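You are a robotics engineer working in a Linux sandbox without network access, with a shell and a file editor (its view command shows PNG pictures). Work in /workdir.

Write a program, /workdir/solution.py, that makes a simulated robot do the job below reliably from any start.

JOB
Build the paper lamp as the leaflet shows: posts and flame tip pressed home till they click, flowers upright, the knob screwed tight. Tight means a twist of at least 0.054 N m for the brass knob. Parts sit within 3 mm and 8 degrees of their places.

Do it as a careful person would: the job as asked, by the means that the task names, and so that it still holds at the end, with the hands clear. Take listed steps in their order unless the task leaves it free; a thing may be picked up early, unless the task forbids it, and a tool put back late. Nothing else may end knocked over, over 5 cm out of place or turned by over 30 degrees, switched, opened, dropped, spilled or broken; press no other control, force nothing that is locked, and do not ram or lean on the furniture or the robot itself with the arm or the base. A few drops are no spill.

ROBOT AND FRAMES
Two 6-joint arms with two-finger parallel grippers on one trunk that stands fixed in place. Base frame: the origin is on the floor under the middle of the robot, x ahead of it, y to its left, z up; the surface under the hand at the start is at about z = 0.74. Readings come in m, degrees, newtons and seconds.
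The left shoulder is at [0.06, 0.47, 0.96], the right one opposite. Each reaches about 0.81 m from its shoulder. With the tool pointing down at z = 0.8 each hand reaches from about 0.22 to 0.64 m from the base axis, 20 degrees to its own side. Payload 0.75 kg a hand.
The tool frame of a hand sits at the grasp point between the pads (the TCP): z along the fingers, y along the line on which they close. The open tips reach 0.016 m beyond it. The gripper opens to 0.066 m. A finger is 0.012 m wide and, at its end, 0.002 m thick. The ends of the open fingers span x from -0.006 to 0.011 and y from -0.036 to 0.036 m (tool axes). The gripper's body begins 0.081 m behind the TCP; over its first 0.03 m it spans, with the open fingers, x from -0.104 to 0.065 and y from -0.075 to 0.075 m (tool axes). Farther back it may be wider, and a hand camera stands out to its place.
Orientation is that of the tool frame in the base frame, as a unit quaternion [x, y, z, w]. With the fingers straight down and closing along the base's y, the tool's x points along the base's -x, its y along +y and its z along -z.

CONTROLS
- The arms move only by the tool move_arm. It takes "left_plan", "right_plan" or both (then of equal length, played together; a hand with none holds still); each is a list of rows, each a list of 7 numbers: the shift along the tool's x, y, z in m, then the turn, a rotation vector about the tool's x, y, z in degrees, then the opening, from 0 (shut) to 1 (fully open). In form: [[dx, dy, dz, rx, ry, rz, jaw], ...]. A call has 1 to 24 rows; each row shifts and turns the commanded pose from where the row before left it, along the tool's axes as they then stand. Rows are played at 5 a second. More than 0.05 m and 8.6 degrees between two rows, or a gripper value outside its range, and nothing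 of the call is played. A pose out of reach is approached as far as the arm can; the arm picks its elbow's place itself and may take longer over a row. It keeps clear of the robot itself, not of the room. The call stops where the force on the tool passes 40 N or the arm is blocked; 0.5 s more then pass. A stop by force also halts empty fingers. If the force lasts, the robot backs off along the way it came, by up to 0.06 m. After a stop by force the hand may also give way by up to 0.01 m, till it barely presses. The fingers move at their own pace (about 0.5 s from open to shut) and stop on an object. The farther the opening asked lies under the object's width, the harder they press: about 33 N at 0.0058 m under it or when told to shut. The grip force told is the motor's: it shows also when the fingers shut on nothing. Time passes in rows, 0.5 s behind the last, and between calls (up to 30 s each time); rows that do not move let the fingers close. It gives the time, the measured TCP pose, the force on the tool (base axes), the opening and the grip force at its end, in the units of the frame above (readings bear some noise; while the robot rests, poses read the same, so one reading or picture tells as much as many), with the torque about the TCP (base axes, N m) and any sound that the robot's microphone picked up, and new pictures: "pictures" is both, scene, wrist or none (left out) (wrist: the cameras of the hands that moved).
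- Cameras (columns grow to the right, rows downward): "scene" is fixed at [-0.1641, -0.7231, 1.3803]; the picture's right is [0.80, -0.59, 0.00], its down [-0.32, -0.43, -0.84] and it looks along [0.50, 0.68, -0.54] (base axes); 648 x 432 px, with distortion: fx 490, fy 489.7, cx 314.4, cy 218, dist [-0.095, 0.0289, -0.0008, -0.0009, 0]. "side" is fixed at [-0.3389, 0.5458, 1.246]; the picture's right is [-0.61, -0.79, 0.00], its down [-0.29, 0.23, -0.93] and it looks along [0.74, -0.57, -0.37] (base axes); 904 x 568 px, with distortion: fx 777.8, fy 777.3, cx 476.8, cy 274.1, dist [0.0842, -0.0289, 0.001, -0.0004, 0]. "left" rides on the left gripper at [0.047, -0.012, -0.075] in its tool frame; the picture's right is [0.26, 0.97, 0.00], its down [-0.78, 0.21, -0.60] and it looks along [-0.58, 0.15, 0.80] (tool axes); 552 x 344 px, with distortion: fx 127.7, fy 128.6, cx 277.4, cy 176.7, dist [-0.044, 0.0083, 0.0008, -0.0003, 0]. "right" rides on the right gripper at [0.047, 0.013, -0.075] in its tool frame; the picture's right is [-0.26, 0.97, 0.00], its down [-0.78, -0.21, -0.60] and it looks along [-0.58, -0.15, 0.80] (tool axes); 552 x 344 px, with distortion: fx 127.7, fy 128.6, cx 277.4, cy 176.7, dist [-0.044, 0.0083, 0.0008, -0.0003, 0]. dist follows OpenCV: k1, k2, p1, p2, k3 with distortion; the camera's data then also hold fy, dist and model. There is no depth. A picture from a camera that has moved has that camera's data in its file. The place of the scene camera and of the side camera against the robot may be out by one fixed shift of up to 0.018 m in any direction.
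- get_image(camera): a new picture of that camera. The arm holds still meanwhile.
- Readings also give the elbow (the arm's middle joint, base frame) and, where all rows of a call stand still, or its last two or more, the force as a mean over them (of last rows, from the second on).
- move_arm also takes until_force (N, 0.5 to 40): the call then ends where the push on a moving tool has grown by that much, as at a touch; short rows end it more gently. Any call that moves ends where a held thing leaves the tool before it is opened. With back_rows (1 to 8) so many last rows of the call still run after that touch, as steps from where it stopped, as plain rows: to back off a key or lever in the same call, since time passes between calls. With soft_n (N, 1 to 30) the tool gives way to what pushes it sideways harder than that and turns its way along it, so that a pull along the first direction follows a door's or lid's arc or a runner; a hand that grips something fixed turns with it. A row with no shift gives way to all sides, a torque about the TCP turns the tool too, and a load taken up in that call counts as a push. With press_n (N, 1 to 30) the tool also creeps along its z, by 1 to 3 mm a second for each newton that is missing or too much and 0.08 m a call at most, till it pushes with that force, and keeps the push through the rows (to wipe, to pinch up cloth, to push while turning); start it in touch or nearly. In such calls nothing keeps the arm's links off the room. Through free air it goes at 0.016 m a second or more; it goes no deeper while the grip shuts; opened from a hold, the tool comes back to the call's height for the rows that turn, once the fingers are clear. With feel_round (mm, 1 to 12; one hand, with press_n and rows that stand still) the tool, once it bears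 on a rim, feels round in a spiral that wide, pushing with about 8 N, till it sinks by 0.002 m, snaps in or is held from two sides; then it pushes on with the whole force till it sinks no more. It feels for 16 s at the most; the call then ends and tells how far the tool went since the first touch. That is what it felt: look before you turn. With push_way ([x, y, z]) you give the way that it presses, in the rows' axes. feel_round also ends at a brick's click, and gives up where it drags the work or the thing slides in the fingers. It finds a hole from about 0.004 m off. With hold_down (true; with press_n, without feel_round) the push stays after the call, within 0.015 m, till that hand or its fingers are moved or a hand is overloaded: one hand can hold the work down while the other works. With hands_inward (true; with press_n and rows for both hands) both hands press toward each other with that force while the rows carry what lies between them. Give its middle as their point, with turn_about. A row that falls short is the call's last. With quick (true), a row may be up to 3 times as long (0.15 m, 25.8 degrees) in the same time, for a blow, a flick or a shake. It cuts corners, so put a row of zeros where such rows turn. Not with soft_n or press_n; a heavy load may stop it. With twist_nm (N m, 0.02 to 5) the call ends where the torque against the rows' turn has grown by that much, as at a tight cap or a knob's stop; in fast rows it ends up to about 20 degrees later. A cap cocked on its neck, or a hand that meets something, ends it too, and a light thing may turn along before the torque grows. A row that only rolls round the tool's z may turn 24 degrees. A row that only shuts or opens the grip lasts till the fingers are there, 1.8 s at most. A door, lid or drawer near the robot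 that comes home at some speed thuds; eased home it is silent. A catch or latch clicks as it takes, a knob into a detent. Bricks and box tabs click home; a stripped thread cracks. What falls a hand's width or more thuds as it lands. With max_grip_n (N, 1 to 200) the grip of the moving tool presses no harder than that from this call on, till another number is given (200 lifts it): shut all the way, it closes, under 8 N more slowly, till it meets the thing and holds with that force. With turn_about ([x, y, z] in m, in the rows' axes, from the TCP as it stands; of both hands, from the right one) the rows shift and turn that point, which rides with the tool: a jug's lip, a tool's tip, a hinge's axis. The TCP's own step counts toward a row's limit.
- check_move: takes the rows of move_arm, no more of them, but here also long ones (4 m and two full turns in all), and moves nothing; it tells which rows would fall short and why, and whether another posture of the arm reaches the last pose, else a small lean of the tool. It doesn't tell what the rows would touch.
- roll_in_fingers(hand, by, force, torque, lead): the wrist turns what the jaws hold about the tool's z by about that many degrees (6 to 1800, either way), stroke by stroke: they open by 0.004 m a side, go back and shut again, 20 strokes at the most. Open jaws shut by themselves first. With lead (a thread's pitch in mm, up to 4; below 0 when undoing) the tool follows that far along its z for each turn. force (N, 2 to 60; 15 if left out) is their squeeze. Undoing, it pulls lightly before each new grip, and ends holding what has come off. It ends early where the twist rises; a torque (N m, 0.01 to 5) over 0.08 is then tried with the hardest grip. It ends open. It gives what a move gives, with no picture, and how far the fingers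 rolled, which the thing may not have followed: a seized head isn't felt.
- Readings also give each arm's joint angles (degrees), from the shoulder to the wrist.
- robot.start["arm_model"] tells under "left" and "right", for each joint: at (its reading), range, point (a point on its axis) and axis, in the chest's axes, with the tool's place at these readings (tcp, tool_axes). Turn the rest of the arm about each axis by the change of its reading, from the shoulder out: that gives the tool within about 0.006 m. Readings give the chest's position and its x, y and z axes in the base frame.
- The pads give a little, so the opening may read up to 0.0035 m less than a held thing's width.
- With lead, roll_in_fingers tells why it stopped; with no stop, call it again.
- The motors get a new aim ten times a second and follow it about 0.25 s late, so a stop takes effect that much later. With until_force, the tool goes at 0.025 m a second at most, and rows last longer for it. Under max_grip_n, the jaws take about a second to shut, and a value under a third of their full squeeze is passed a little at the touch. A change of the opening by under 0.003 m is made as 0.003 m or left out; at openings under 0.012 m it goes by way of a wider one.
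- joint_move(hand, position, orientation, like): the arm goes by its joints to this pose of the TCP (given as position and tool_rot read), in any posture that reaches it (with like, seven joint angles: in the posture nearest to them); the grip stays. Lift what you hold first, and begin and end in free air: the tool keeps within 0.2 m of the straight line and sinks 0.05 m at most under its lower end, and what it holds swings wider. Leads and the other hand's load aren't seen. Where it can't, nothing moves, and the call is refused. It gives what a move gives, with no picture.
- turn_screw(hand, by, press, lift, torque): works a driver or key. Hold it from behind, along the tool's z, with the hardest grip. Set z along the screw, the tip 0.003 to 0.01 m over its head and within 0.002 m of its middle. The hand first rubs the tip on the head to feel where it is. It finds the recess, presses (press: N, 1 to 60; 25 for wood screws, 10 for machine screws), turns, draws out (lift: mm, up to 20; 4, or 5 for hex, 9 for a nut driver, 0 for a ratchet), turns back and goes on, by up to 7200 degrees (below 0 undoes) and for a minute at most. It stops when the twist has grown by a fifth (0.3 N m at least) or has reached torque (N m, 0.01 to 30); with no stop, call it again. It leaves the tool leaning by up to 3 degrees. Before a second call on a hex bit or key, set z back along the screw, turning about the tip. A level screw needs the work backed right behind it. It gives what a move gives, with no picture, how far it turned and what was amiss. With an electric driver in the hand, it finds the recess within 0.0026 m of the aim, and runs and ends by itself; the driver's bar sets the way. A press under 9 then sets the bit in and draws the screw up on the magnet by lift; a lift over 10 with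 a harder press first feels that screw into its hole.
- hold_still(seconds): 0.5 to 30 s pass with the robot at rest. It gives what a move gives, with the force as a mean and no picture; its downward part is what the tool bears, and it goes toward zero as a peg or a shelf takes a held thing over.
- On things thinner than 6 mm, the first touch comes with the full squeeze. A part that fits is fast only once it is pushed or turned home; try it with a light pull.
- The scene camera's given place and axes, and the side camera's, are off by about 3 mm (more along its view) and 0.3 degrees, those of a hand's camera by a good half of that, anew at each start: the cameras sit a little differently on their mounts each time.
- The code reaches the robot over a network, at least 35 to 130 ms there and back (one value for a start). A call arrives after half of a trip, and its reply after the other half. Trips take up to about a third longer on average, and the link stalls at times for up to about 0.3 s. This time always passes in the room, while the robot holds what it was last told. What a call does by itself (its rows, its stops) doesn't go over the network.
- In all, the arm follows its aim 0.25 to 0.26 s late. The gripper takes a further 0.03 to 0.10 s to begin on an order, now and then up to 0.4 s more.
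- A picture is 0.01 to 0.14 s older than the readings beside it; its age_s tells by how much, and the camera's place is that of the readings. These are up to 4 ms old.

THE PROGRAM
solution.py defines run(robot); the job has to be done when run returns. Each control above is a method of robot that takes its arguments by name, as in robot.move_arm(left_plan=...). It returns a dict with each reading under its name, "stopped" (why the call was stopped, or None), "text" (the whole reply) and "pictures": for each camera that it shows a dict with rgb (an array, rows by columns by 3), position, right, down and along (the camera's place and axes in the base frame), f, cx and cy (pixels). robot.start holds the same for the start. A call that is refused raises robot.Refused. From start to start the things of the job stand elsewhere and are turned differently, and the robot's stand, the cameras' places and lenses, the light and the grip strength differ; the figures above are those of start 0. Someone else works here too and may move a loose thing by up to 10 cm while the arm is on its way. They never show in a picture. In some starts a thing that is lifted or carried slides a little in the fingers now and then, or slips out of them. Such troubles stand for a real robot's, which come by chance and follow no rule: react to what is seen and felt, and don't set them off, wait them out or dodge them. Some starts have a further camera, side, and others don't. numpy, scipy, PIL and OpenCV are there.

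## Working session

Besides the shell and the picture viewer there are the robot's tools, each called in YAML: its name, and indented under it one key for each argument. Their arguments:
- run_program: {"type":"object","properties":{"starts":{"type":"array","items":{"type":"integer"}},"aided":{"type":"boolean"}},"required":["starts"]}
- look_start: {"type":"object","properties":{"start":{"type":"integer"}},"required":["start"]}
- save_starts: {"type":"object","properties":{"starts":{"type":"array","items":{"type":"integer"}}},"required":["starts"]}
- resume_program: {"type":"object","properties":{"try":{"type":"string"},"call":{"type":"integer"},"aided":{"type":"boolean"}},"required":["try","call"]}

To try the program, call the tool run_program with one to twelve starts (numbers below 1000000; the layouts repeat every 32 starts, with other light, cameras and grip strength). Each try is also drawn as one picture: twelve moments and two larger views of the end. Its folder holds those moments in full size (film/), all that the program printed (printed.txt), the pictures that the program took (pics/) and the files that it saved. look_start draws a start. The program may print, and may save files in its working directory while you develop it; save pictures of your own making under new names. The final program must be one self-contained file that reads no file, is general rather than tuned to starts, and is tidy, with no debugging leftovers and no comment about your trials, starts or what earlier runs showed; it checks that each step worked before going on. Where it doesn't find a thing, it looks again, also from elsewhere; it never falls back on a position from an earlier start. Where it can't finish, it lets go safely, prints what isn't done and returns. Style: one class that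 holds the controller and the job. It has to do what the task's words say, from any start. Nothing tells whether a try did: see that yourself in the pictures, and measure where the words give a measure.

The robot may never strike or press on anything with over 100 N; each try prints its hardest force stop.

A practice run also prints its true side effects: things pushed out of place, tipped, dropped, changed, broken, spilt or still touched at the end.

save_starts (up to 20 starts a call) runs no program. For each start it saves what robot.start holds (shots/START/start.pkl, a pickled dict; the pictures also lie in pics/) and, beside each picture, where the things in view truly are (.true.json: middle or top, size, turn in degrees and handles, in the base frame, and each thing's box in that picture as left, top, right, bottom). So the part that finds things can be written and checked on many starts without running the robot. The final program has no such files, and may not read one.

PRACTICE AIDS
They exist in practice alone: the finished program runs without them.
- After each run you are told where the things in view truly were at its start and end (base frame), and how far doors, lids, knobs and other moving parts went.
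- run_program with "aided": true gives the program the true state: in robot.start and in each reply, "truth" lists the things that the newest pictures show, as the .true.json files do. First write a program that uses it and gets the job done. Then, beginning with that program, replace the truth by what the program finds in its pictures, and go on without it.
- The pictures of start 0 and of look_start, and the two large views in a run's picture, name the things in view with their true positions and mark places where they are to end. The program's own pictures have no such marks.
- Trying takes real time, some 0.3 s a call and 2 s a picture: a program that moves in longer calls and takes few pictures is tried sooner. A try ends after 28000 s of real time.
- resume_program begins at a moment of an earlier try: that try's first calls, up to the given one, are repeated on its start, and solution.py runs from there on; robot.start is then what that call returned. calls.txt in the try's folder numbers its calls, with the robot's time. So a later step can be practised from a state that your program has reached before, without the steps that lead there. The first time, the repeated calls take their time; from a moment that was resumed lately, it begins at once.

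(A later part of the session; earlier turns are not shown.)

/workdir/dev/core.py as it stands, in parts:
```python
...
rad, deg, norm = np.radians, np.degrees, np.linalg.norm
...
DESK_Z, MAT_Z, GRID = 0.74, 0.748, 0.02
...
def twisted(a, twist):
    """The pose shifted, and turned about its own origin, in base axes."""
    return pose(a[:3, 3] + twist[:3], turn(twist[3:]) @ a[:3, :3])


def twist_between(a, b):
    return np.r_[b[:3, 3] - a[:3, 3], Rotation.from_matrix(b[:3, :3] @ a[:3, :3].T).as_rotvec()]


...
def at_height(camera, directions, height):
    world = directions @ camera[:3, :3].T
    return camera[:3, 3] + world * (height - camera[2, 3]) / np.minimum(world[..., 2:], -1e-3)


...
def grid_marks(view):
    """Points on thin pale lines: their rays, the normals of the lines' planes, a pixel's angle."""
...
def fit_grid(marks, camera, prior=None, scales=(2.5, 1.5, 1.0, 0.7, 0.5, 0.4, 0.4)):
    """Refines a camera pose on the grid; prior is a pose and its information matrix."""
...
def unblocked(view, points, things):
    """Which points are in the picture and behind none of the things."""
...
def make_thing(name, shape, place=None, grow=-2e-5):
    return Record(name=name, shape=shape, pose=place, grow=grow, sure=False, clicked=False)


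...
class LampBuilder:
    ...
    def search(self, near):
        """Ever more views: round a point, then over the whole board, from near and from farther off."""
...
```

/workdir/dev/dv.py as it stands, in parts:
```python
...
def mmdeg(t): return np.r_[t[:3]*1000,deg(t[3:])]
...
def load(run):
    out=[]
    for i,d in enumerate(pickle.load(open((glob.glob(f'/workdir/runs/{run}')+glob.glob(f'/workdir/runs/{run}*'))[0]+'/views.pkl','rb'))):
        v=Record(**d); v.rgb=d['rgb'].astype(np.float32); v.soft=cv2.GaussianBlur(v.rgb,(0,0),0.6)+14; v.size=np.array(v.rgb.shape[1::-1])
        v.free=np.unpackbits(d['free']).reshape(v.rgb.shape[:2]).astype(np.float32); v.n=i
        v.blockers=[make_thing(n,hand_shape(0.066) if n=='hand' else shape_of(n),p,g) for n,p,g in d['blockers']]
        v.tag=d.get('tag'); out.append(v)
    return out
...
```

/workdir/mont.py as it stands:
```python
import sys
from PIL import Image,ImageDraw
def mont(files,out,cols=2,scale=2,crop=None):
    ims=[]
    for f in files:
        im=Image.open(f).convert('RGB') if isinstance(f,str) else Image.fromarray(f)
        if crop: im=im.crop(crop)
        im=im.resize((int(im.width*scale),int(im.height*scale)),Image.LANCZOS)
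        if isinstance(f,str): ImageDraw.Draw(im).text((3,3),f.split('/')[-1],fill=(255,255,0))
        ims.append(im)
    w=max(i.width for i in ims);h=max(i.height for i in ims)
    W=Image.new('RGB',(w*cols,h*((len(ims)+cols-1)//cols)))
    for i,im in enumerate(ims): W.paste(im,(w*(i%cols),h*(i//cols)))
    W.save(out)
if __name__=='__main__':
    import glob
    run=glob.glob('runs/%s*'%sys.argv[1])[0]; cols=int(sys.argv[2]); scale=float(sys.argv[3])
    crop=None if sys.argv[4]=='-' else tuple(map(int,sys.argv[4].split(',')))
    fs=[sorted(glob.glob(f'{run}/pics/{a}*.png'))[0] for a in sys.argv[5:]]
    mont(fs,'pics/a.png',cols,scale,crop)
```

```bash
cd /workdir && cat src/82_insert.py
```

```text
    # Putting parts into the lamp.

    def see_lamp(self, views, shift=0.0015):
        """Measures where the lamp stands."""
        base = self.lamp[0]
        self.move_lamp(pose([*base.pose[:2, 3], MAT_Z], turn(Z * heading(base.pose))))
        fit = fit_edges(views, self.lamp, leeway((shift, shift, 0.0004), 0.15, 500 * shift))
        note("lamp", fit.quality, fit.count, 1e3 * fit.pose[:3, 3], deg(heading(fit.pose)), fit.sigma)
        if fit.quality < 0.5 and shift < 0.006:
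            return self.see_lamp(views, 0.006)
        if fit.quality < 0.45:
            base.sure = False
            raise Stuck("the lamp is not where it was")
        self.move_lamp(fit.pose)
        return self.see_lamp(views, 0.001) if shift > 0.004 else None

    def move_lamp(self, place):
        for thing in self.lamp:
            thing.pose = place @ thing.seat

    def offset(self, arm, seat):
        """How far the held part's origin is from its seat."""
        return arm.held.pose[:3, 3] - (self.lamp[0].pose @ seat)[:3, 3]

    def over(self, arm, seat, height, aside=(0, 0), lean=(0, 0, 0)):
        """The tool pose that has the held part this far over its seat, leaning by a rotation vector."""
        return twisted(self.lamp[0].pose @ seat, np.r_[aside, height, lean]) @ inverse(arm.grip)

    def sight(self, arm, watched=False):
        """Measures the lamp and the held part, also through the other hand's camera where that watches."""
        views = [self.look(arm)]
        self.see_lamp(views)
        if watched:
            view = self.look(self.other(arm))
            fit = fit_edges([view], self.lamp, leeway(0.001, 0.2, 0.2), arm.held.pose[:3, 3])
            note("watcher", fit.quality, fit.count, 1e3 * fit.amount[:3] * 0.001)
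            view.pose = inverse(fit.motion) @ view.pose
            views += [view] if fit.quality > 0.4 else []
        self.see_grip(arm, views)

    def height(self, arm, seat):
        return self.offset(arm, seat)[2]

    def lower(self, arm, seat, top, bottom, aside, lean, free):
        """Lowers the held part over its seat, from one height to another."""
        heights = np.linspace(top, bottom, int((top - bottom) / 0.002) + 2)
        self.creep(arm, [self.over(arm, seat, height, aside, lean) for height in heights], free)
        note("lower", 1e3 * (self.offset(arm, seat) - [*aside, bottom]), self.reply[arm.side + "_contact_force"])

    def enter(self, arm, seat, way):
        """Finds the mouth of the seat: leaning, the part dips its lowest corner in and slides home along it."""
        outward = (self.lamp[0].pose @ seat)[:3, 3] - SHOULDER[arm.side] - arm.errors[12:]
        corners = [self.lamp[0].pose[:3, :3] @ unit(np.array([*corner, 0])) for corner in CORNERS]
        toward = max(corners, key=lambda corner: corner @ outward)
        lean, clear = np.cross(Z, toward) * rad(way.lean), way.rim + 0.005
        for attempt in range(12):
            aside = self.random.normal(size=2) * min(attempt, 4) * 0.0003 - toward[:2] * way.lead
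            self.lower(arm, seat, clear + 0.004, clear, aside, lean, True)
            self.sight(arm)
            self.lower(arm, seat, clear, way.rim - 0.003, aside, lean, False)
            for force in (0, 1, 2, 3):
                if self.height(arm, seat) < way.inside:
                    break
                goal = self.over(arm, seat, way.rim - 0.004, aside + 1.6 * toward[:2] * way.lead, lean)
                self.glide(arm, goal, 0.002, push=force * (toward * way.lead * 400 - Z))
                note("slide", 1e3 * self.offset(arm, seat), self.reply[arm.side + "_contact_force"])
            self.sight(arm)
            if self.height(arm, seat) < way.inside or arm.held.clicked:
                return
            self.rise(arm, 0.008)
        raise Stuck("the %s does not find its seat" % arm.held.name)

    def pane_over(self, arm, seat, corner, tilt, swing=0.0):
        """The tool pose that has a pane's near lower corner this far from its groove's mouth, the far one tilted up."""
        place = pose(PANE_CORNERS[0] + corner + Z * HANDLING["pane"].rim, turn(Z * rad(swing)) @ turn(-Y * rad(tilt)))
        return self.lamp[0].pose @ seat @ place @ pose(-PANE_CORNERS[0]) @ inverse(arm.grip)

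    def pane_corners(self, arm, seat):
        """How far the held pane's lower corners are from the mouths of their grooves."""
        corners = apply(inverse(self.lamp[0].pose @ seat) @ arm.held.pose, PANE_CORNERS)
        return corners - PANE_CORNERS - Z * HANDLING["pane"].rim

    def thread_near_corner(self, arm, seat, aim):
        """Dips the tilted pane's near corner into its groove, mending the aim as it goes; True where it sinks in."""
        middle = np.array([0.0006, 0.0, 0.0])
        for _ in range(6):
            stray = Y * self.random.normal() * 0.0003
            heights = np.linspace(0.013, -0.003, 8)
            self.creep(arm, [self.pane_over(arm, seat, aim + stray + Z * height, 5) for height in heights], False)
            near = self.pane_corners(arm, seat)[0]
            note("near", 1e3 * near, 1e3 * aim)
            aim[:2] -= 0.4 * np.clip(near - stray - middle, -0.002, 0.002)[:2]
            if near[2] < -0.0015:
                return True
            self.glide(arm, self.pane_over(arm, seat, aim + Z * 0.014, 5), 0.006, free=False)
        return False

    def thread_far_corner(self, arm, seat):
        """Levels the pane about its near corner; True where the far one has sunk into its groove as well."""
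        for attempt in range(6):
            swing = self.random.normal() * min(attempt, 3) * 0.15
            self.glide(arm, self.pane_over(arm, seat, [0.0005, 0, -0.005], 5, swing), 0.003, free=False)
            if self.pane_corners(arm, seat)[0, 2] > -0.0025:
                return False
            tools = [self.pane_over(arm, seat, [-0.0005, 0, -0.005], tilt, swing) for tilt in np.linspace(5, 1, 6)]
            self.creep(arm, tools, False)
            note("far", 1e3 * self.pane_corners(arm, seat).ravel(), swing)
            if self.pane_corners(arm, seat)[1, 2] < -0.0018:
                return True
        return False

    def seen_in_grooves(self, arm, seat, count):
        """Whether both cameras show so many of the pane's lower corners in their grooves."""
        self.sight(arm, True)
        corners = self.pane_corners(arm, seat)[:count]
        note("corners", 1e3 * corners.ravel())
        return (np.abs(corners[:, :2]) < 0.0024).all() and (corners[:, 2] < -0.001).all()

    def thread(self, arm, seat):
        """Threads a pane into both grooves while the other hand's camera watches, and lets it down."""
        way, watcher = HANDLING["pane"], self.other(arm)
        place = self.lamp[0].pose @ seat
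        if not self.inspect(watcher, apply(place, Z * way.rim), 0.12, (), place[:3, 1]):
            raise Stuck("the other hand cannot watch the pane")
        aim = np.array([0.0006, 0.0, 0.0])
        for _ in range(6):
            for _ in range(2):
                self.creep(arm, [self.pane_over(arm, seat, Z * height, 5) for height in np.linspace(0.02, 0.014, 4)])
            self.sight(arm, True)
            if (self.thread_near_corner(arm, seat, aim) and self.seen_in_grooves(arm, seat, 1)
                    and self.thread_far_corner(arm, seat) and self.seen_in_grooves(arm, seat, 2)):
                break
            self.glide(arm, shifted(self.tool(arm), Z * 0.02), 0.004, free=False)
        else:
            raise Stuck("the pane does not find its grooves")
        self.park(watcher)
        heights = np.arange(0.001, way.free + 0.001, 0.002)
        path = self.through(arm, [self.over(arm, seat, height) for height in heights])
        last = min(heights[self.clearance(arm, path, way.opening, [arm.held]) > 0.002], default=way.free)
        for height in (0.12, 0.102, 0.07, 0.035, last):
            self.glide(arm, self.over(arm, seat, height), 0.005, free=False)
            note("down", 1e3 * self.offset(arm, seat), 1e3 * height)
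            if self.height(arm, seat) > height + 0.006:
                raise Stuck("the pane jams in its grooves")

    def press(self, arm, goal, most, travel):
        """Pushes down toward a tool pose, ever harder, until it clicks or the hand slides on too far."""
        for force in range(4, most, 3):
            here = self.tool(arm)
            self.follow(arm, self.through(arm, [shifted(goal, Z * (here[2, 3] - goal[2, 3]))]), push=-Z * force)
            note("press", force, 1e3 * (self.tool(arm)[:3, 3] - goal[:3, 3]), self.reply[arm.side + "_contact_force"])
            if arm.held.clicked or self.tool(arm)[2, 3] < goal[2, 3] - travel:
                break
        self.relax(arm)

    def approach(self, arm, seat):
        """Carries the held part to just over its seat; gives the seat turned as the part will sit in it."""
        thing, way = arm.held, HANDLING[kind_of(arm.held)]
        place = shifted(self.lamp[0].pose @ seat, Z * way.free)
        stance = self.stance(arm, thing, way, place, inverse(arm.grip), way.rim + 0.02 - way.free)
        if stance is None:
            raise Stuck("the %s cannot be put in as it is held" % thing.name)
        self.make_room(arm)
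        self.travel(arm, stance.path[0])
        self.sight(arm)
        return seat @ stance.spin

    def sits(self, arm, thing):
        """Looks at the part last put in, from two sides; False, and the part loose again, where it is not in its place."""
        views = [self.look(arm)]
        views += filter(None, [self.inspect(arm, apply(thing.pose, Z * thing.shape.high[2]), 0.13, views, thing.pose[:3, 1])])
        self.lamp.pop()
        self.see_lamp(views)
        thing.pose = self.lamp[0].pose @ thing.seat
        spin = 2 * (len(HANDLING[kind_of(thing)].spins) < 5)
        fit = fit_edges(views, [thing], leeway((0.001, 0.001, 0.004), 2, spin), middle_of(thing))
        off = twist_between(thing.pose, fit.pose)
        note("misfit", thing.name, fit.quality, fit.count, 1e3 * off[:3], deg(off[3:]), fit.sigma)
        if fit.quality > 0.5 and norm(off[:2]) < 0.003 and off[2] < 0.0028 and norm(off[3:]) < rad(6):
            self.lamp.append(thing)
            return True
        thing.pose, thing.sure = fit.pose, fit.quality > 0.6
        return False

    def adopt(self, thing, seat):
        """From now on the part moves with the lamp."""
        thing.seat = seat
        self.lamp.append(thing)
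        self.move_lamp(self.lamp[0].pose)

    def put_in(self, arm, seat):
        """Puts the held part into its seat and lets go of it."""
        thing, kind = arm.held, kind_of(arm.held)
        way, seat = HANDLING[kind], self.approach(arm, seat)
        if kind == "pane":
            self.thread(arm, seat)
        else:
            self.enter(arm, seat, way)
            self.glide(arm, self.over(arm, seat, way.rest - 0.001), 0.003, push=-Z * 1.0)
            note("in", 1e3 * self.offset(arm, seat))
        if kind in PRESSING and not thing.clicked:
            self.press(arm, self.over(arm, seat, 0), 30, 0.004)
        if kind == "knob":
            self.start_thread(arm)
            seat = shifted(seat, Z * way.rest)
        self.adopt(thing, seat)
        self.let_go(arm)
        self.move_lamp(self.lamp[0].pose)

    def press_on_top(self, thing):
        """Pushes a post or the flame home from its top, where the fingers cannot slide."""
        way = PRESSING[kind_of(thing)]
        stance = self.best(self.stances(thing, way, thing.pose, 0.01), thing)
        arm, seat = stance.arm, thing.seat
        self.make_room(arm)
        self.take(thing, stance, leeway((0.0005, 0.0005, 0.0007), 1.2, 0.5), thing.pose[:3, 3])
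        self.press(arm, self.over(arm, seat @ stance.spin, 0), 32, 0.012)
        self.let_go(arm)
        self.move_lamp(self.lamp[0].pose)

    def drag_lamp(self, goal):
        """Slides the base over the mat by the candle in its ring."""
        base, candle = self.lamp[:2]
        way, move = HANDLING["candle"], np.append(goal - base.pose[:2, 3], 0)
        ends = [(stance, self.solve(stance.arm, shifted(candle.pose @ stance.spin @ stance.grasp @ pose(-Z * 0.04), move)))
                for stance in self.stances(candle, way, candle.pose, 0.01)]
        stance = self.best([stance for stance, q in ends if q is not None and self.comfort(q) > 5
                            and self.clearance(stance.arm, [q], way.opening, self.lamp, alone=True)[0] > 0.01], candle)
        arm = stance.arm
        self.make_room(arm)
        self.take(candle, stance)
        seat, level = candle.seat @ stance.spin, self.tool(arm)[2, 3]
        for _ in range(8):
            move, before = np.append(goal - base.pose[:2, 3], 0), candle.pose[:3, 3]
            if norm(move) < 0.005:
                break
            goal_tool = shifted(self.tool(arm), unit(move) * min(norm(move), 0.03))
            goal_tool[2, 3] = level
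            self.glide(arm, goal_tool, 0.003, push=1.5 * unit(move) - 0.5 * Z)
            self.move_lamp(shifted(base.pose, (candle.pose[:3, 3] - before) * [1, 1, 0]))
            self.see_lamp([self.look(arm)], 0.003)
            self.carry_along(arm)
            note("drag", 1e3 * self.offset(arm, seat))
        self.let_go(arm)
        self.see_lamp([self.look(arm)])

    # Screwing the knob on.

    def sweep(self, arm, knob, place, grasp):
        """The turns about the knob's axis, clockwise in order, through which an arm can carry a hold on it."""
        turns = [np.eye(4)]
        for sign in (1, -1):
            last = self.solve(arm, place @ grasp)
            for angle in range(10, 81, 10):
                each = pose((0, 0, 0), turn(Z * sign * rad(angle)))
                q = self.solve(arm, place @ each @ grasp)
                if (q is None or last is None or self.comfort(q) < 8 or np.abs(q - last).max() > rad(35)
                        or self.clearance(arm, [q], HANDLING["knob"].opening, [knob], alone=True)[0] < 0.002):
                    break
                turns, last = [each, *turns] if sign > 0 else [*turns, each], q
        return turns

    def stroke(self, arm, tools, axis):
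        """Turns the gripped knob, pressing lightly; gives the twist at the end, as read and from the wrist's lag."""
        self.follow(arm, self.through(arm, tools), push=-Z * 1.5)
        lever = self.tool(arm)[:3, 3] - axis
        moment = self.reply[arm.side + "_moment"] + np.cross(lever, self.reply[arm.side + "_contact_force"])
        return moment[2], twist_between(tools[-1], self.tool(arm))[5] * STIFFNESS[5]

    def start_thread(self, arm):
        place, grasp = arm.held.pose, inverse(arm.grip)
        tools = [place @ each @ grasp for each in self.sweep(arm, arm.held, place, grasp) if heading(each) <= 0]
        self.stroke(arm, tools, place[:3, 3])

    def see_knob(self, arm, knob):
        """Measures the lamp, and how far the knob still stands over the lid."""
        view = self.look(arm)
        self.see_lamp([view])
        fit = fit_edges([view], [knob], leeway((0.0002, 0.0002, 0.0007), 0, 0))
        if fit.quality > 0.45:
            knob.seat = shifted(knob.seat, Z * (fit.pose[2, 3] - knob.pose[2, 3]))
            self.move_lamp(self.lamp[0].pose)
        note("knob", fit.quality, 1e3 * (knob.seat[2, 3] - SEATS["knob"][0][2, 3]))
        return knob.seat[2, 3] - SEATS["knob"][0][2, 3]

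    def tighten(self, knob):
        """Screws the knob down stroke by stroke; the grip is so light that it slips before the lamp turns along."""
        way = HANDLING["knob"]
        choices = [(stance, self.sweep(stance.arm, knob, knob.pose @ stance.spin, stance.grasp))
                   for stance in self.stances(knob, way, knob.pose, 0.01)]
        stance, turns = self.best(sorted(choices, key=lambda each: each[0].cost + 20 / len(each[1])), knob)
        arm, twists, step = stance.arm, self.twists, PITCH * (len(turns) - 1) / 36
        self.make_room(arm)
        arm.way = way
        self.set_opening(arm, way.opening)
        self.travel(arm, stance.path[2])
        self.see_knob(arm, knob)
        self.glide(arm, knob.pose @ stance.spin @ stance.grasp, 0.008)
        done = len(turns) - sum(heading(each) < 0 for each in turns)
        for _ in range(int(0.011 / max(step, 1e-4))):
            gap = self.see_knob(arm, knob)
            tools = [knob.pose @ stance.spin @ each @ stance.grasp for each in turns]
            self.follow(arm, self.through(arm, tools[:done][::-1]))
            self.settle(arm, tools[0], 0.0012, 3)
            self.set_opening(arm, 0.0, max_grip_n=SCREWING_GRIP)
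            if abs(arm.width - way.width) > 0.004:
                raise Stuck("the fingers did not get hold of the knob")
            twists.append(self.stroke(arm, tools, knob.pose[:3, 3]))
            note("stroke", len(turns), *twists[-1], arm.squeeze, arm.width)
            self.relax(arm)
            self.set_opening(arm, way.opening, max_grip_n=200)
            knob.seat, done = shifted(knob.seat, -Z * min(step, max(gap, 0))), len(turns)
            if len(twists) > 6 and gap < 0.0018:
                read, felt = (twists[-3:] - np.median(twists[:int(len(twists) * 0.6)], axis=0)).T
                if read.mean() > TIGHT and felt.min() > 1.6 * TIGHT:
                    print("The knob is tight, with about %.2f N m." % felt.mean())
                    return self.let_go(arm)
        raise Stuck("the knob does not get tight")
```

```bash
cd /workdir && cat src/85_job.py src/90_run.py dev/hooks.py dev/full.py lg.sh; ls; ls dev
```

```text
    # The job.

    def add(self, name, shape, place=None):
        self.things.append(make_thing(name, shape, place))
        return self.things[-1]

    def built_in(self, thing):
        return any(thing is part for part in self.lamp)

    def loose(self, kind):
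        return [thing for thing in self.things if kind_of(thing) == kind and not self.built_in(thing)]

    def take_stock(self):
        """Calibrates both arms while they look over the board, and finds the parts."""
        self.find_board()
        base = self.add("base", BASE, pose(Z * MAT_Z))
        base.seat, base.sure, self.lamp = np.eye(4), True, [base]
        for k in range(4):
            self.add("pane %d" % (k + 1), PANE, pose([0.015, 0.135 + 0.048 * k, 0.75])).sure = True
            self.add("post %d" % (k + 1), POST, pose([-0.125 + 0.048 * k, -0.1122, 0.766], turn(X * np.pi / 2))).sure = True
        views = []
        for arm in (self.right, self.left):
            self.park(self.other(arm))
            views += self.calibrate(arm, SURVEY[arm.side])
        for name, shape in (("lid", LID), ("candle", CANDLE), ("flame", FLAME), ("knob", KNOB)):
            thing = self.add(name, shape)
            for fit in sightings(views, thing)[:1]:
                note("found", name, fit.quality, fit.contrast, 1e3 * apply(fit.pose, shape.middle))
                thing.pose = fit.pose
                for view in views:
                    view.blockers.append(make_thing(name, shape, fit.pose, 0.002))
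        with contextlib.suppress(Stuck):
            self.see_lamp(views, 0.003)

    def site_cost(self, site):
        """How hard the rest of the lamp would be to build at a site."""
        place, cost = pose([*site, MAT_Z]), 0.0
        for kind, feeder in (("post", self.right), ("pane", self.left), ("lid", self.right)):
            way, thing = HANDLING[kind], self.loose(kind)[0]
            for seat in SEATS[kind]:
                stances = self.stances(thing, way, shifted(place @ seat, Z * way.free), way.rim + 0.02 - way.free, self.lamp)
                cost += min([each.cost ** 2 + (each.arm is not feeder) * (0.4 if kind in PASSING else 9) for each in stances],
                            default=20)
        return cost

    def choose_site(self):
        """Where the lamp is best built: where it stands, unless the arms reach it badly there."""
        here = self.lamp[0].pose[:2, 3]
        sites = [here] + [np.array([x, y]) for x in (0, -0.045, -0.086) for y in (-0.033, 0, 0.033)]
        costs = [self.site_cost(site) + 2 * (site is not here) + 15 * norm(site - here) for site in sites]
        note("sites", np.array(costs))
        return sites[int(np.argmin(costs))]

    def prepare_site(self):
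        """Draws the base within easy reach, and sees to it that the knob can still be had once the lamp stands."""
        site, base, knob = self.choose_site(), self.lamp[0], self.loose("knob")[0]
        here = base.pose[:2, 3]
        ghosts = [make_thing("lamp", FINISHED, shifted(base.pose, np.append(way * (site - here), 0))) for way in (1, 0.5, 0)]
        self.find(knob)
        for _ in range(3):
            self.things += ghosts
            try:
                places = self.stances(knob, HANDLING["knob"], ghosts[0].pose @ SEATS["knob"][0], 0.03, ghosts[1:])
                route = self.pair(self.at_rest(knob), places)
                if not places or (route and route.cost < 3 and self.gap_round(knob, knob.pose, ghosts) > 0.012):
                    break
                route = self.stopover(knob, places)
            finally:
                del self.things[-len(ghosts):]
            if route:
                self.relay(knob, route)
        if norm(site - here) > 0.01:
            self.drag_lamp(site)

    def fetch(self, thing, seat):
        """Gets a part into the hand that can put it in."""
        if not thing.sure:
            self.find(thing)
        route = self.route(thing, seat)
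        for _ in range(3):
            detour = None if route and route.cost < 2.6 else self.stopover(thing, self.at_seat(thing, seat))
            if not detour or (route and route.cost < detour.onward + detour.take.cost / 2 + 0.8):
                break
            self.relay(thing, detour)
            route = self.route(thing, seat)
        if not route:
            raise Stuck("the %s is out of reach" % thing.name)
        note("route", thing.name, route.cost, route.take.arm.side, route.place.arm.side,
             deg(np.arccos(-route.take.grasp[2, 2])), deg(np.arccos(-route.place.grasp[2, 2])))
        self.pick_up(thing, route.take)
        if route.place.arm is not route.take.arm:
            self.hand_over(route.take.arm, route.place)

    def install(self, thing, seat):
        """Takes a part from wherever it has got to into its seat, and makes it fast."""
        kind = kind_of(thing)
        if not self.built_in(thing):
            if all(arm.held is None for arm in self.arms):
                self.fetch(thing, seat)
            arm = self.left if self.left.held else self.right
            self.put_in(arm, seat)
            if not (thing.clicked and kind in PRESSING or self.sits(arm, thing)):
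                raise Stuck("the %s does not sit in its place" % thing.name)
        if kind in PRESSING and not thing.clicked:
            self.press_on_top(thing)
            if not thing.clicked:
                self.press_on_top(thing)
            if not thing.clicked:
                print("No click was heard from the %s, though it was pressed hard." % thing.name)
        if kind == "knob":
            self.tighten(thing)

    def next_part(self, kind, seat):
        """Of the like parts that are left, the one that is easiest to bring to a seat."""
        parts = self.loose(kind)
        if len(parts) == 1:
            return parts[0]
        routes = [self.route(part, seat) if part.sure else None for part in parts]
        return parts[int(np.argmin([route.cost + 0.1 * k if route else np.inf for k, route in enumerate(routes)]))]

    def withdraw(self, arm):
        """Backs a hand away from what it is close to; one that holds a built-in part lets go first."""
        if self.emptied(arm):
            arm.held = None
        if arm.held is not None and not self.built_in(arm.held):
            for _ in range(8):
                if self.clearance(arm, [arm.q])[0] < 0.008:
                    self.rise(arm, 0.02)
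        elif arm.held is not None or self.clearance(arm, [arm.q])[0] < 0.015:
            self.let_go(arm)
            self.move_lamp(self.lamp[0].pose)

    def persist(self, step, *arguments, tries=6):
        """Does a step, and after a mishap frees the hands, looks again and begins it anew."""
        for attempt in range(tries):
            try:
                if not self.lamp[0].sure:
                    self.find_lamp()
                return step(*arguments)
            except (Stuck, self.robot.Refused) as reason:
                print("Trouble: %s." % reason)
                note("TROUBLE", reason)
                for arm in self.arms:
                    with contextlib.suppress(Stuck, self.robot.Refused):
                        self.withdraw(arm)
                if attempt == tries - 1:
                    raise Stuck(reason) from None

    def find_lamp(self):
        self.find(self.lamp[0])
        self.move_lamp(self.lamp[0].pose)

    def build(self):
        self.take_stock()
        for kind, seats in SEATS.items():
            if kind == "post":
                self.persist(self.prepare_site)
            for seat in seats:
                self.persist(self.install, self.next_part(kind, seat), seat)
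                checkpoint(self, kind)

    def left_to_do(self):
        steps = [kind for kind, seats in SEATS.items() for _ in seats]
        return [*steps[max(len(self.lamp) - 1, 0):], "tightening the knob"]

    def finish(self):
        """Puts down what is still held and takes both hands away."""
        for arm in self.arms:
            with contextlib.suppress(Stuck, self.robot.Refused):
                if arm.held is not None:
                    self.put_aside(arm)
                self.park(arm)


def run(robot):
    builder = LampBuilder(robot)
    try:
        builder.build()
        print("The lamp is built.")
    except (Stuck, robot.Refused) as reason:
        print("Not finished, because %s. Not done: %s." % (reason, ", ".join(builder.left_to_do())))
    finally:
        builder.finish()
import pickle,time,sys,traceback
np.set_printoptions(precision=2,suppress=True,linewidth=200,floatmode='fixed',sign=' ')
def mmdeg(t): return np.r_[t[:3]*1000,deg(t[3:])]
_LOG=open('log.txt','w'); VIEWS=[]; J=[None]
def say(*a):
    print('[%6.1f #%d]'%(J[0].reply.get('time_s',0) if J[0] else 0,CALLS[0]),*a,file=_LOG,flush=True)
CALLS=[0]
def note(*a): say('  ',*[round(float(x),4 if abs(x)<0.1 else 2) if isinstance(x,(float,np.floating)) else x for x in a])
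class Spy:
    def __init__(s,r): s.r=r; s.start=r.start; s.Refused=r.Refused; s.truth=r.start.get('truth')
    def __getattr__(s,n):
        f=getattr(s.r,n)
        def g(**k):
            CALLS[0]+=1; out=f(**k)
            if out.get('truth'): s.truth=out['truth']
            known=('time_s','left_','right_','chest','left joints allow','right joints allow','stops so far')
            extra=[l for l in out['text'].split('\n') if not l.startswith(known)] if n!='get_image' else []
            if n=='check_move':
                if 'fall short' in out['text']: say('   !! check',out['text'][:160])
                return out
            if out.get('stopped') or extra: say('   !!',n,out.get('stopped'),extra)
            return out
        return g
def pack(v): return dict(rgb=v.rgb.astype(np.uint8),pose=v.pose,focal=v.focal,centre=v.centre,lens=v.lens,free=np.packbits(v.free>0.99),grey=v.grey,opening=v.opening,sure=v.sure,
    blockers=[(b.name,b.pose,b.grow) for b in v.blockers])
_look=LampBuilder.look
def look(s,arm):
    cam=s.camera_at(arm,arm.q); v=_look(s,arm); v.n=len(VIEWS)
    VIEWS.append(dict(pack(v),side=arm.side,eye=arm.eye,call=CALLS[0],truth=s.robot.truth,held=arm.held and arm.held.name,grip=arm.grip,tool=s.tool(arm),lamp=[t.name for t in s.lamp]))
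    say('   look',v.n,arm.side,'sure' if v.sure else 'UNSURE',mmdeg(twist_between(cam,v.pose))); return v
LampBuilder.look=look
MOVES=[]; _send=LampBuilder.send; _follow=LampBuilder.follow; _CUR=[None]
def send(s,arm,aims,opening=None,**o):
    r=dict(side=arm.side,aim0=arm.aim.copy(),aims=np.array(aims),q0=arm.q.copy(),held=arm.held and arm.held.name,follow=_CUR[0]); _CUR[0]=None
    try: _send(s,arm,aims,opening,**o)
    finally: MOVES.append(dict(r,q=arm.q.copy(),call=CALLS[0],force=s.reply[arm.side+'_contact_force'],stopped=s.reply.get('stopped')))
def follow(s,arm,path,opening=None,push=None,free=True,**o):
    _CUR[0]=dict(path=np.array(path),push=push,free=free); _follow(s,arm,path,opening,push,free,**o)
LampBuilder.send=send; LampBuilder.follow=follow
def checkpoint(j,kind): save(j,'%02d'%len(j.lamp))
def F(j,arm): return j.reply[arm.side+'_contact_force']
def guarded(fn):
    def run(robot):
        if globals().get('RESUME'):
            j=J[0]=object.__new__(LampBuilder); d,CALLS[0]=pickle.load(open('/workdir/runs/'+RESUME,'rb')); vars(j).update(d); j.robot=Spy(robot)
            for a in j.arms: a.way=getattr(a,'way',HANDLING['candle'])
            for t in j.things: t.clicked=getattr(t,'clicked',False)
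            for t in j.things: t.shape=globals()[kind_of(t).upper()]
        else: j=J[0]=LampBuilder(Spy(robot))
        try: fn(j)
        except Exception: say(traceback.format_exc()); print(traceback.format_exc()[-100:])
        pickle.dump(VIEWS,open('views.pkl','wb')); pickle.dump(MOVES,open('moves.pkl','wb'))
    return run
def save(j,tag):
    r=j.robot; j.robot=None; rp=j.reply; j.reply={k:v for k,v in rp.items() if k!='pictures'}
    masks=[a.masks for a in j.arms]
    for a in j.arms: a.masks={}
    pickle.dump((vars(j),CALLS[0]),open(f'state_{tag}.pkl','wb')); j.robot=r; j.reply=rp
    for a,m in zip(j.arms,masks): a.masks=m
    say('SAVED',tag,CALLS[0])
def truth(j,name): return [t for t in j.robot.truth if t['name']==name]
LampBuilder.named=lambda s,k:[t for t in s.things if kind_of(t)==k]
@guarded
def run(j):
    try:
        if not globals().get('RESUME'): j.build()
        else:
            steps=[(k,s) for k,ss in SEATS.items() for s in ss]
            for n in range(len(j.lamp)-1,len(steps)):
                k,s=steps[n]
                if n==2: j.persist(j.prepare_site)
                j.persist(j.install,j.next_part(k,s),s); checkpoint(j,k)
        say('ALL DONE')
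    except Stuck as e: say('GAVE UP',e,traceback.format_exc()[-600:]); print('GAVE UP',e)
    j.finish()
#!/bin/bash
# lg.sh RUN [grep -v pattern] [n]
grep -v " look \|${2:-zzzz}" runs/$1*/log.txt | cut -c9-220 | sed 's/  */ /g' | head -${3:-100}
build.py
dev
lg.sh
mont.py
old
pics
runs
shots
solution.py
src
start0
sub.py
summ.py
__pycache__
core.py
dv.py
e1.py
e10.py
e11.py
e12.py
e13.py
e14.py
e15.py
e2.py
e3.py
e4.py
e5.py
e6.py
e7.py
e8.py
e9.py
full.py
hooks.py
kin.py
loc.py
plot.py
res5.pkl
show.py
shp.py
st.py
syn.py
t1.py
t10.py
t11.py
t12.py
t13.py
t14.py
t15.py
t16.py
t17.py
t18.py
t19.py
t2.py
t20.py
t21.py
t22.py
t23.py
t24.py
t25.py
t26.py
t27.py
t28.py
t29.py
t3.py
t30.py
t31.py
t32.py
t33.py
t34.py
t35.py
t4.py
t40.py
t41.py
t42.py
t43.py
t44.py
t45.py
t5.py
t50.py
t51.py
t52.py
t53.py
t6.py
t7.py
t8.py
t9.py
t_fl.py
t_fl2.py
t_fl3.py
t_fl4.py
t_grid.py
t_sit.py
truths.pkl
vis.py
```

```bash
cd /workdir; cat dev/t_grid.py dev/dv.py dev/st.py dev/show.py dev/shp.py; ls runs | tail -12
```

```text
from dv import *
V=load('029_start0'); v=V[64]
good=twisted(v.pose,-np.r_[np.array([-0.18,-9.04,0.37])*1e-3,rad([-1.74,0.01,0.74])])
m=grid_marks(v); W=np.diag(1/np.r_[[.001]*3,rad([.25]*3)]**2); ims=[]
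for P in (good,v.pose):
    f=fit_grid(m,P,(P,W)); print(f.hits,f.share,mmdeg(twist_between(P,f.pose)))
    v.pose=f.pose; ims.append(draw(v,[at_height(f.pose,m.ray,MAT_Z)[over_mat(m,f.pose,0)],f.points],None,None,2.3))
mont(ims,'/workdir/pics/a.png',1,1)
import pickle,numpy as np,sys,glob,json,time
sys.path.insert(0,'/workdir/dev');sys.path.insert(0,'/workdir')
from core import *
import core
from mont import mont
np.set_printoptions(precision=2,suppress=True,linewidth=200,floatmode='fixed',sign=' ')
def mmdeg(t): return np.r_[t[:3]*1000,deg(t[3:])]
def shape_of(n):
    n=n.rstrip('0123456789 ').split()[-1].upper()
    return getattr(core,n,None)
def load(run):
    out=[]
    for i,d in enumerate(pickle.load(open((glob.glob(f'/workdir/runs/{run}')+glob.glob(f'/workdir/runs/{run}*'))[0]+'/views.pkl','rb'))):
        v=Record(**d); v.rgb=d['rgb'].astype(np.float32); v.soft=cv2.GaussianBlur(v.rgb,(0,0),0.6)+14; v.size=np.array(v.rgb.shape[1::-1])
        v.free=np.unpackbits(d['free']).reshape(v.rgb.shape[:2]).astype(np.float32); v.n=i
        v.blockers=[make_thing(n,hand_shape(0.066) if n=='hand' else shape_of(n),p,g) for n,p,g in d['blockers']]
        v.tag=d.get('tag'); out.append(v)
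    return out
def draw(v,groups=(),centre=None,half=(70,50),scale=4,mask=False,gamma=0.7):
    """crop around 3D centre, overlay edges"""
    c=v.size/2 if centre is None else project(v,np.array(centre,float)); 
    if centre is None: half=(v.size[0]//2,v.size[1]//2)
    o=np.round(c-half).astype(int)
    M=np.array([[scale,0,(0.5-o[0])*scale-.5],[0,scale,(0.5-o[1])*scale-.5]],float)
    src=255*(v.rgb/255)**gamma
    if mask: src=src*(0.6+0.4*v.free[...,None])+(1-v.free[...,None])*[0,0,60]
    im=cv2.warpAffine(src,M,(int(2*half[0]*scale),int(2*half[1]*scale)),flags=cv2.INTER_CUBIC).clip(0,255).astype(np.uint8)
    for g,col in zip(groups,[(255,0,0),(0,255,0),(0,255,255),(255,0,255)]*5):
        P=visible_edges(v,g)[0] if isinstance(g,list) else g
        for p in project(v,P)@M[:,:2].T+M[:,2]: cv2.circle(im,tuple(np.round(p).astype(int)),1 if scale>=4 else 0,col,-1)
    cv2.putText(im,str(v.n),(3,14),0,0.5,(255,255,0))
    return im
from dv import *
import core
core.note=lambda *a:None; LampBuilder.named=lambda s,k:[t for t in s.things if kind_of(t)==k]
def state(path):
    j=object.__new__(LampBuilder); d,_=pickle.load(open('/workdir/runs/'+path,'rb')); vars(j).update(d)
    for t in j.things: t.shape=getattr(core,kind_of(t).upper())
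    return j
# show.py run half scale cols n1 n2 ... : crops round the held part's origin (or TCP) with overlays
from dv import *
run=sys.argv[1]; h=int(sys.argv[2]); sc=float(sys.argv[3]); cols=int(sys.argv[4]); V=load(run); ims=[]
for a in sys.argv[5:]:
    v=V[int(a.rstrip('r'))]; held=[b for b in v.blockers if b.name==v.held]; lamp=[b for b in v.blockers if b.name in v.lamp]
    c=held[0].pose[:3,3] if held else v.tool[:3,3]
    ims.append(draw(v,[] if a.endswith('r') else [g for g in (held,lamp) if g],c if h else None,(h,int(h*0.8)),sc))
mont(ims,'/workdir/pics/a.png',cols,1)
# shp.py run  holder:watcher ... : pane overlay (red = before, green = wide refit)
from dv import *
V=load(sys.argv[1]); ims=[]
for a in sys.argv[2:]:
    vs=[V[int(k)] for k in a.split(':')]; h=vs[0]; name=h.held
    th=[b for b in h.blockers if b.name==name][0]; tool=h.tool; pads=apply(tool,(0.004,0,0.011))
    lamp=[b for b in vs[-1].blockers if b.name in h.lamp]
    if len(vs)>1:
        f=fit_edges([vs[1]],lamp,leeway(0.001,0.2,0.2),th.pose[:3,3]); vs[1].pose=inverse(f.motion)@vs[1].pose
    f0=fit_edges(vs,[th],leeway(0.0003,0.2,0.2),pads)
    f=fit_edges(vs,[th],leeway((0.003,0.0005,0.003),(1,4),1,tool[:3,:3]),pads)
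    print(a,name,round(f0.quality,2),round(f.quality,2),f.count,mmdeg(twist_between(np.eye(4),inverse(th.pose)@f.pose)),f.amount*[3,.5,3,1,4,1],f.sigma*[3,.5,3,1,4,1])
    for v in vs:
        ims.append(draw(v,[[th],[copy_at(th,f.pose)]],apply(th.pose,Z*0.02),(100,80),3.2))
mont(ims,'/workdir/pics/a.png',2,1)
028_start1
028_start16
028_start17
028_start19
028_start4
028_start9
029_start0
029_start1
029_start16
029_start17
029_start19
029_start4
```

View /workdir/start0/pics/000_scene.png

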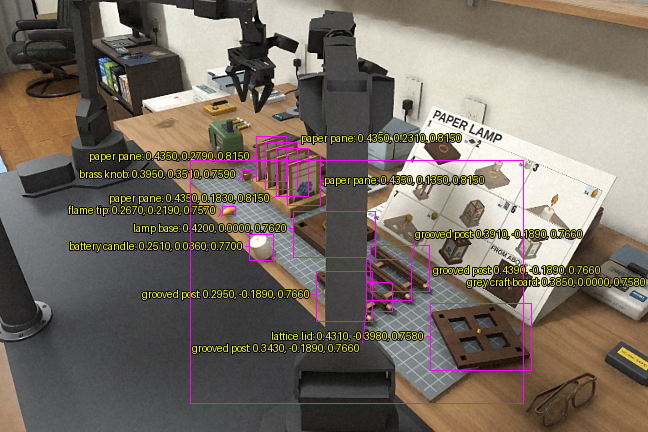

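```bash
cd /workdir && cat > dev/t_grid2.py <<'E'
from dv import *
import re
for run in sys.argv[1:]:
    V=load(run); tw={}
    for l in open(f'/workdir/runs/{run}/log.txt'):
        m=re.search(r'look (\d+) (\w+) (\w+) \[(.*)\]',l)
        if m: tw[int(m[1])]=np.array(m[4].split(),float)
    W=np.diag(1/np.r_[[.0011]*3,rad([.28]*3)]**2); rows=[]
    for v in V[10:]:
        t=tw[v.n]; prior=twisted(v.pose,-np.r_[t[:3]*1e-3,rad(t[3:])]); v.pose=prior
        m=grid_marks(v); f0=fit_grid(m,prior,(prior,W))
        bl=[make_thing(b.name,b.shape,b.pose,0.002) for b in v.blockers]
        keep=unblocked(v,at_height(prior,m.ray,MAT_Z+0.0025),bl)
        m2=Record(**{k:a[keep] for k,a in vars(m).items()}); f=fit_grid(m2,prior,(prior,W))
        rows.append((f0.hits,f0.share,f.hits,f.share))
        if f0.share<0.6 or f.share<0.7 or f.hits<150: print(run,v.n,v.side,v.held,v.sure,f0.hits,round(f0.share,2),'->',f.hits,round(f.share,2),mmdeg(twist_between(prior,f.pose)),t)
    print(np.percentile(rows,[5,25,50,75],axis=0))
E
cd dev && time python3 t_grid2.py 029_start0 029_start19 | cut -c1-190
```

```text
029_start0 64 left None True 362 0.58 -> 262 0.85 [ 0.06 -0.22  0.20 -0.07  0.02  0.06] [-0.18 -9.04  0.37 -1.74  0.01  0.74]
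029_start0 87 left pane 2 True 218 0.62 -> 105 0.78 [ 0.00 -0.00 -0.05  0.02 -0.00 -0.02] [ 0.14  0.63  0.21 -0.08 -0.04 -0.03]
029_start0 89 left pane 2 True 258 0.66 -> 134 0.77 [ 0.04 -0.09  0.11 -0.07 -0.00  0.04] [ 0.02  0.30  0.23 -0.14 -0.07 -0.05]
029_start0 91 left pane 2 True 248 0.69 -> 132 0.85 [ 0.05 -0.21  0.20 -0.14 -0.00  0.06] [-0.01 -0.04  0.26 -0.20 -0.02  0.02]
029_start0 93 left None False 175 0.32 -> 110 0.73 [-0.08  0.44  0.33 -0.00  0.09  0.03] [-0.03  0.37  0.46 -0.13 -0.00 -0.02]
029_start0 94 left None False 150 0.63 -> 120 0.94 [ 0.20  0.14  0.20 -0.00 -0.08  0.02] [-0.06  0.04 -0.25  0.10 -0.10 -0.03]
[[  376.75     0.70   359.75     0.84]
 [  606.50     0.81   528.75     0.89]
 [  929.00     0.85   868.00     0.92]
 [ 1496.00     0.89  1469.00     0.94]]
029_start19 67 left pane 2 True 256 0.55 -> 114 0.56 [-0.15  0.05 -0.04  0.01  0.01 -0.01] [ 3.64  0.41  0.32  0.14 -1.24  1.11]
029_start19 71 left pane 2 False 174 0.54 -> 133 0.7 [-0.17 -0.01  0.04 -0.06  0.04 -0.06] [ 0.09 -0.07 -0.06 -0.08  0.01  0.09]
029_start19 79 left pane 2 True 241 0.64 -> 159 0.68 [-0.10 -0.05  0.02 -0.04  0.01 -0.03] [-0.28 -0.05 -0.38 -0.06  0.05  0.06]
029_start19 83 left pane 2 True 227 0.59 -> 176 0.81 [ 0.05 -0.14  0.04 -0.06 -0.05  0.04] [ 5.06 -0.93 -0.28 -0.13 -1.46  1.09]
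029_start19 85 left pane 2 True 159 0.62 -> 95 0.78 [ 0.58  0.00  0.02 -0.04 -0.19  0.24] [-6.71 -0.99  1.65 -1.01  2.21 -1.90]
029_start19 87 left pane 2 True 241 0.59 -> 114 0.45 [-0.31 -0.40  0.55 -0.33  0.13 -0.16] [-0.63 -0.93  0.33 -0.26  0.08 -0.08]
029_start19 89 left pane 2 True 193 0.46 -> 81 0.47 [-0.31 -0.25  0.39 -0.23  0.12 -0.13] [ 2.14  1.43 -2.30  0.97 -0.96  1.01]
029_start19 91 left pane 2 False 207 0.51 -> 163 0.69 [-0.16  0.05 -0.06  0.00  0.03 -0.09] [-0.04 -0.01 -0.92 -0.08  0.06  0.04]
029_start19 93 left pane 2 True 250 0.59 -> 197 0.74 [-0.01  0.00 -0.02 -0.04 -0.03 -0.03] [ 0.22 -0.08 -0.48 -0.08  0.02 -0.02]
029_start19 95 left pane 2 True 220 0.56 -> 162 0.72 [-0.00 -0.06  0.06 -0.08 -0.01  0.00] [ 0.46 -2.46  1.97 -1.24 -0.03  0.33]
029_start19 97 left pane 2 True 200 0.53 -> 132 0.52 [ 0.18 -0.34  0.22 -0.15 -0.06  0.07] [-0.31 -1.24 -0.12 -0.08 -0.02  0.09]
029_start19 99 left pane 2 True 167 0.51 -> 138 0.72 [ 0.05 -0.38  0.30 -0.21 -0.01  0.03] [-0.34  1.90 -2.27  0.93 -0.01 -0.34]
029_start19 103 left pane 2 True 187 0.54 -> 147 0.83 [-0.08  0.05 -0.08  0.01 -0.00 -0.03] [ 4.43 -2.52  1.44 -1.16 -1.19  1.58]
029_start19 105 left pane 2 True 208 0.66 -> 106 0.64 [ 0.42 -0.23  0.13 -0.10 -0.13  0.14] [ 0.63  0.33  0.08 -0.02  0.14  0.21]
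029_start19 150 left pane 2 True 150 0.51 -> 126 0.75 [ 0.11 -0.10  0.09 -0.10 -0.04  0.04] [ 0.07 -0.22 -0.99 -0.16 -0.09 -0.13]
029_start19 152 left pane 2 True 186 0.55 -> 152 0.78 [ 0.24 -0.18  0.20 -0.16 -0.09  0.11] [ 0.01 -1.90  2.08 -1.19  0.02  0.65]
[[  194.60     0.55   133.50     0.70]
 [  646.00     0.79   523.00     0.84]
 [ 1120.00     0.89  1058.00     0.93]
 [ 1985.50     0.94  1932.00     0.96]]
real	0m35.211s
user	0m31.772s
sys	0m2.462s
```

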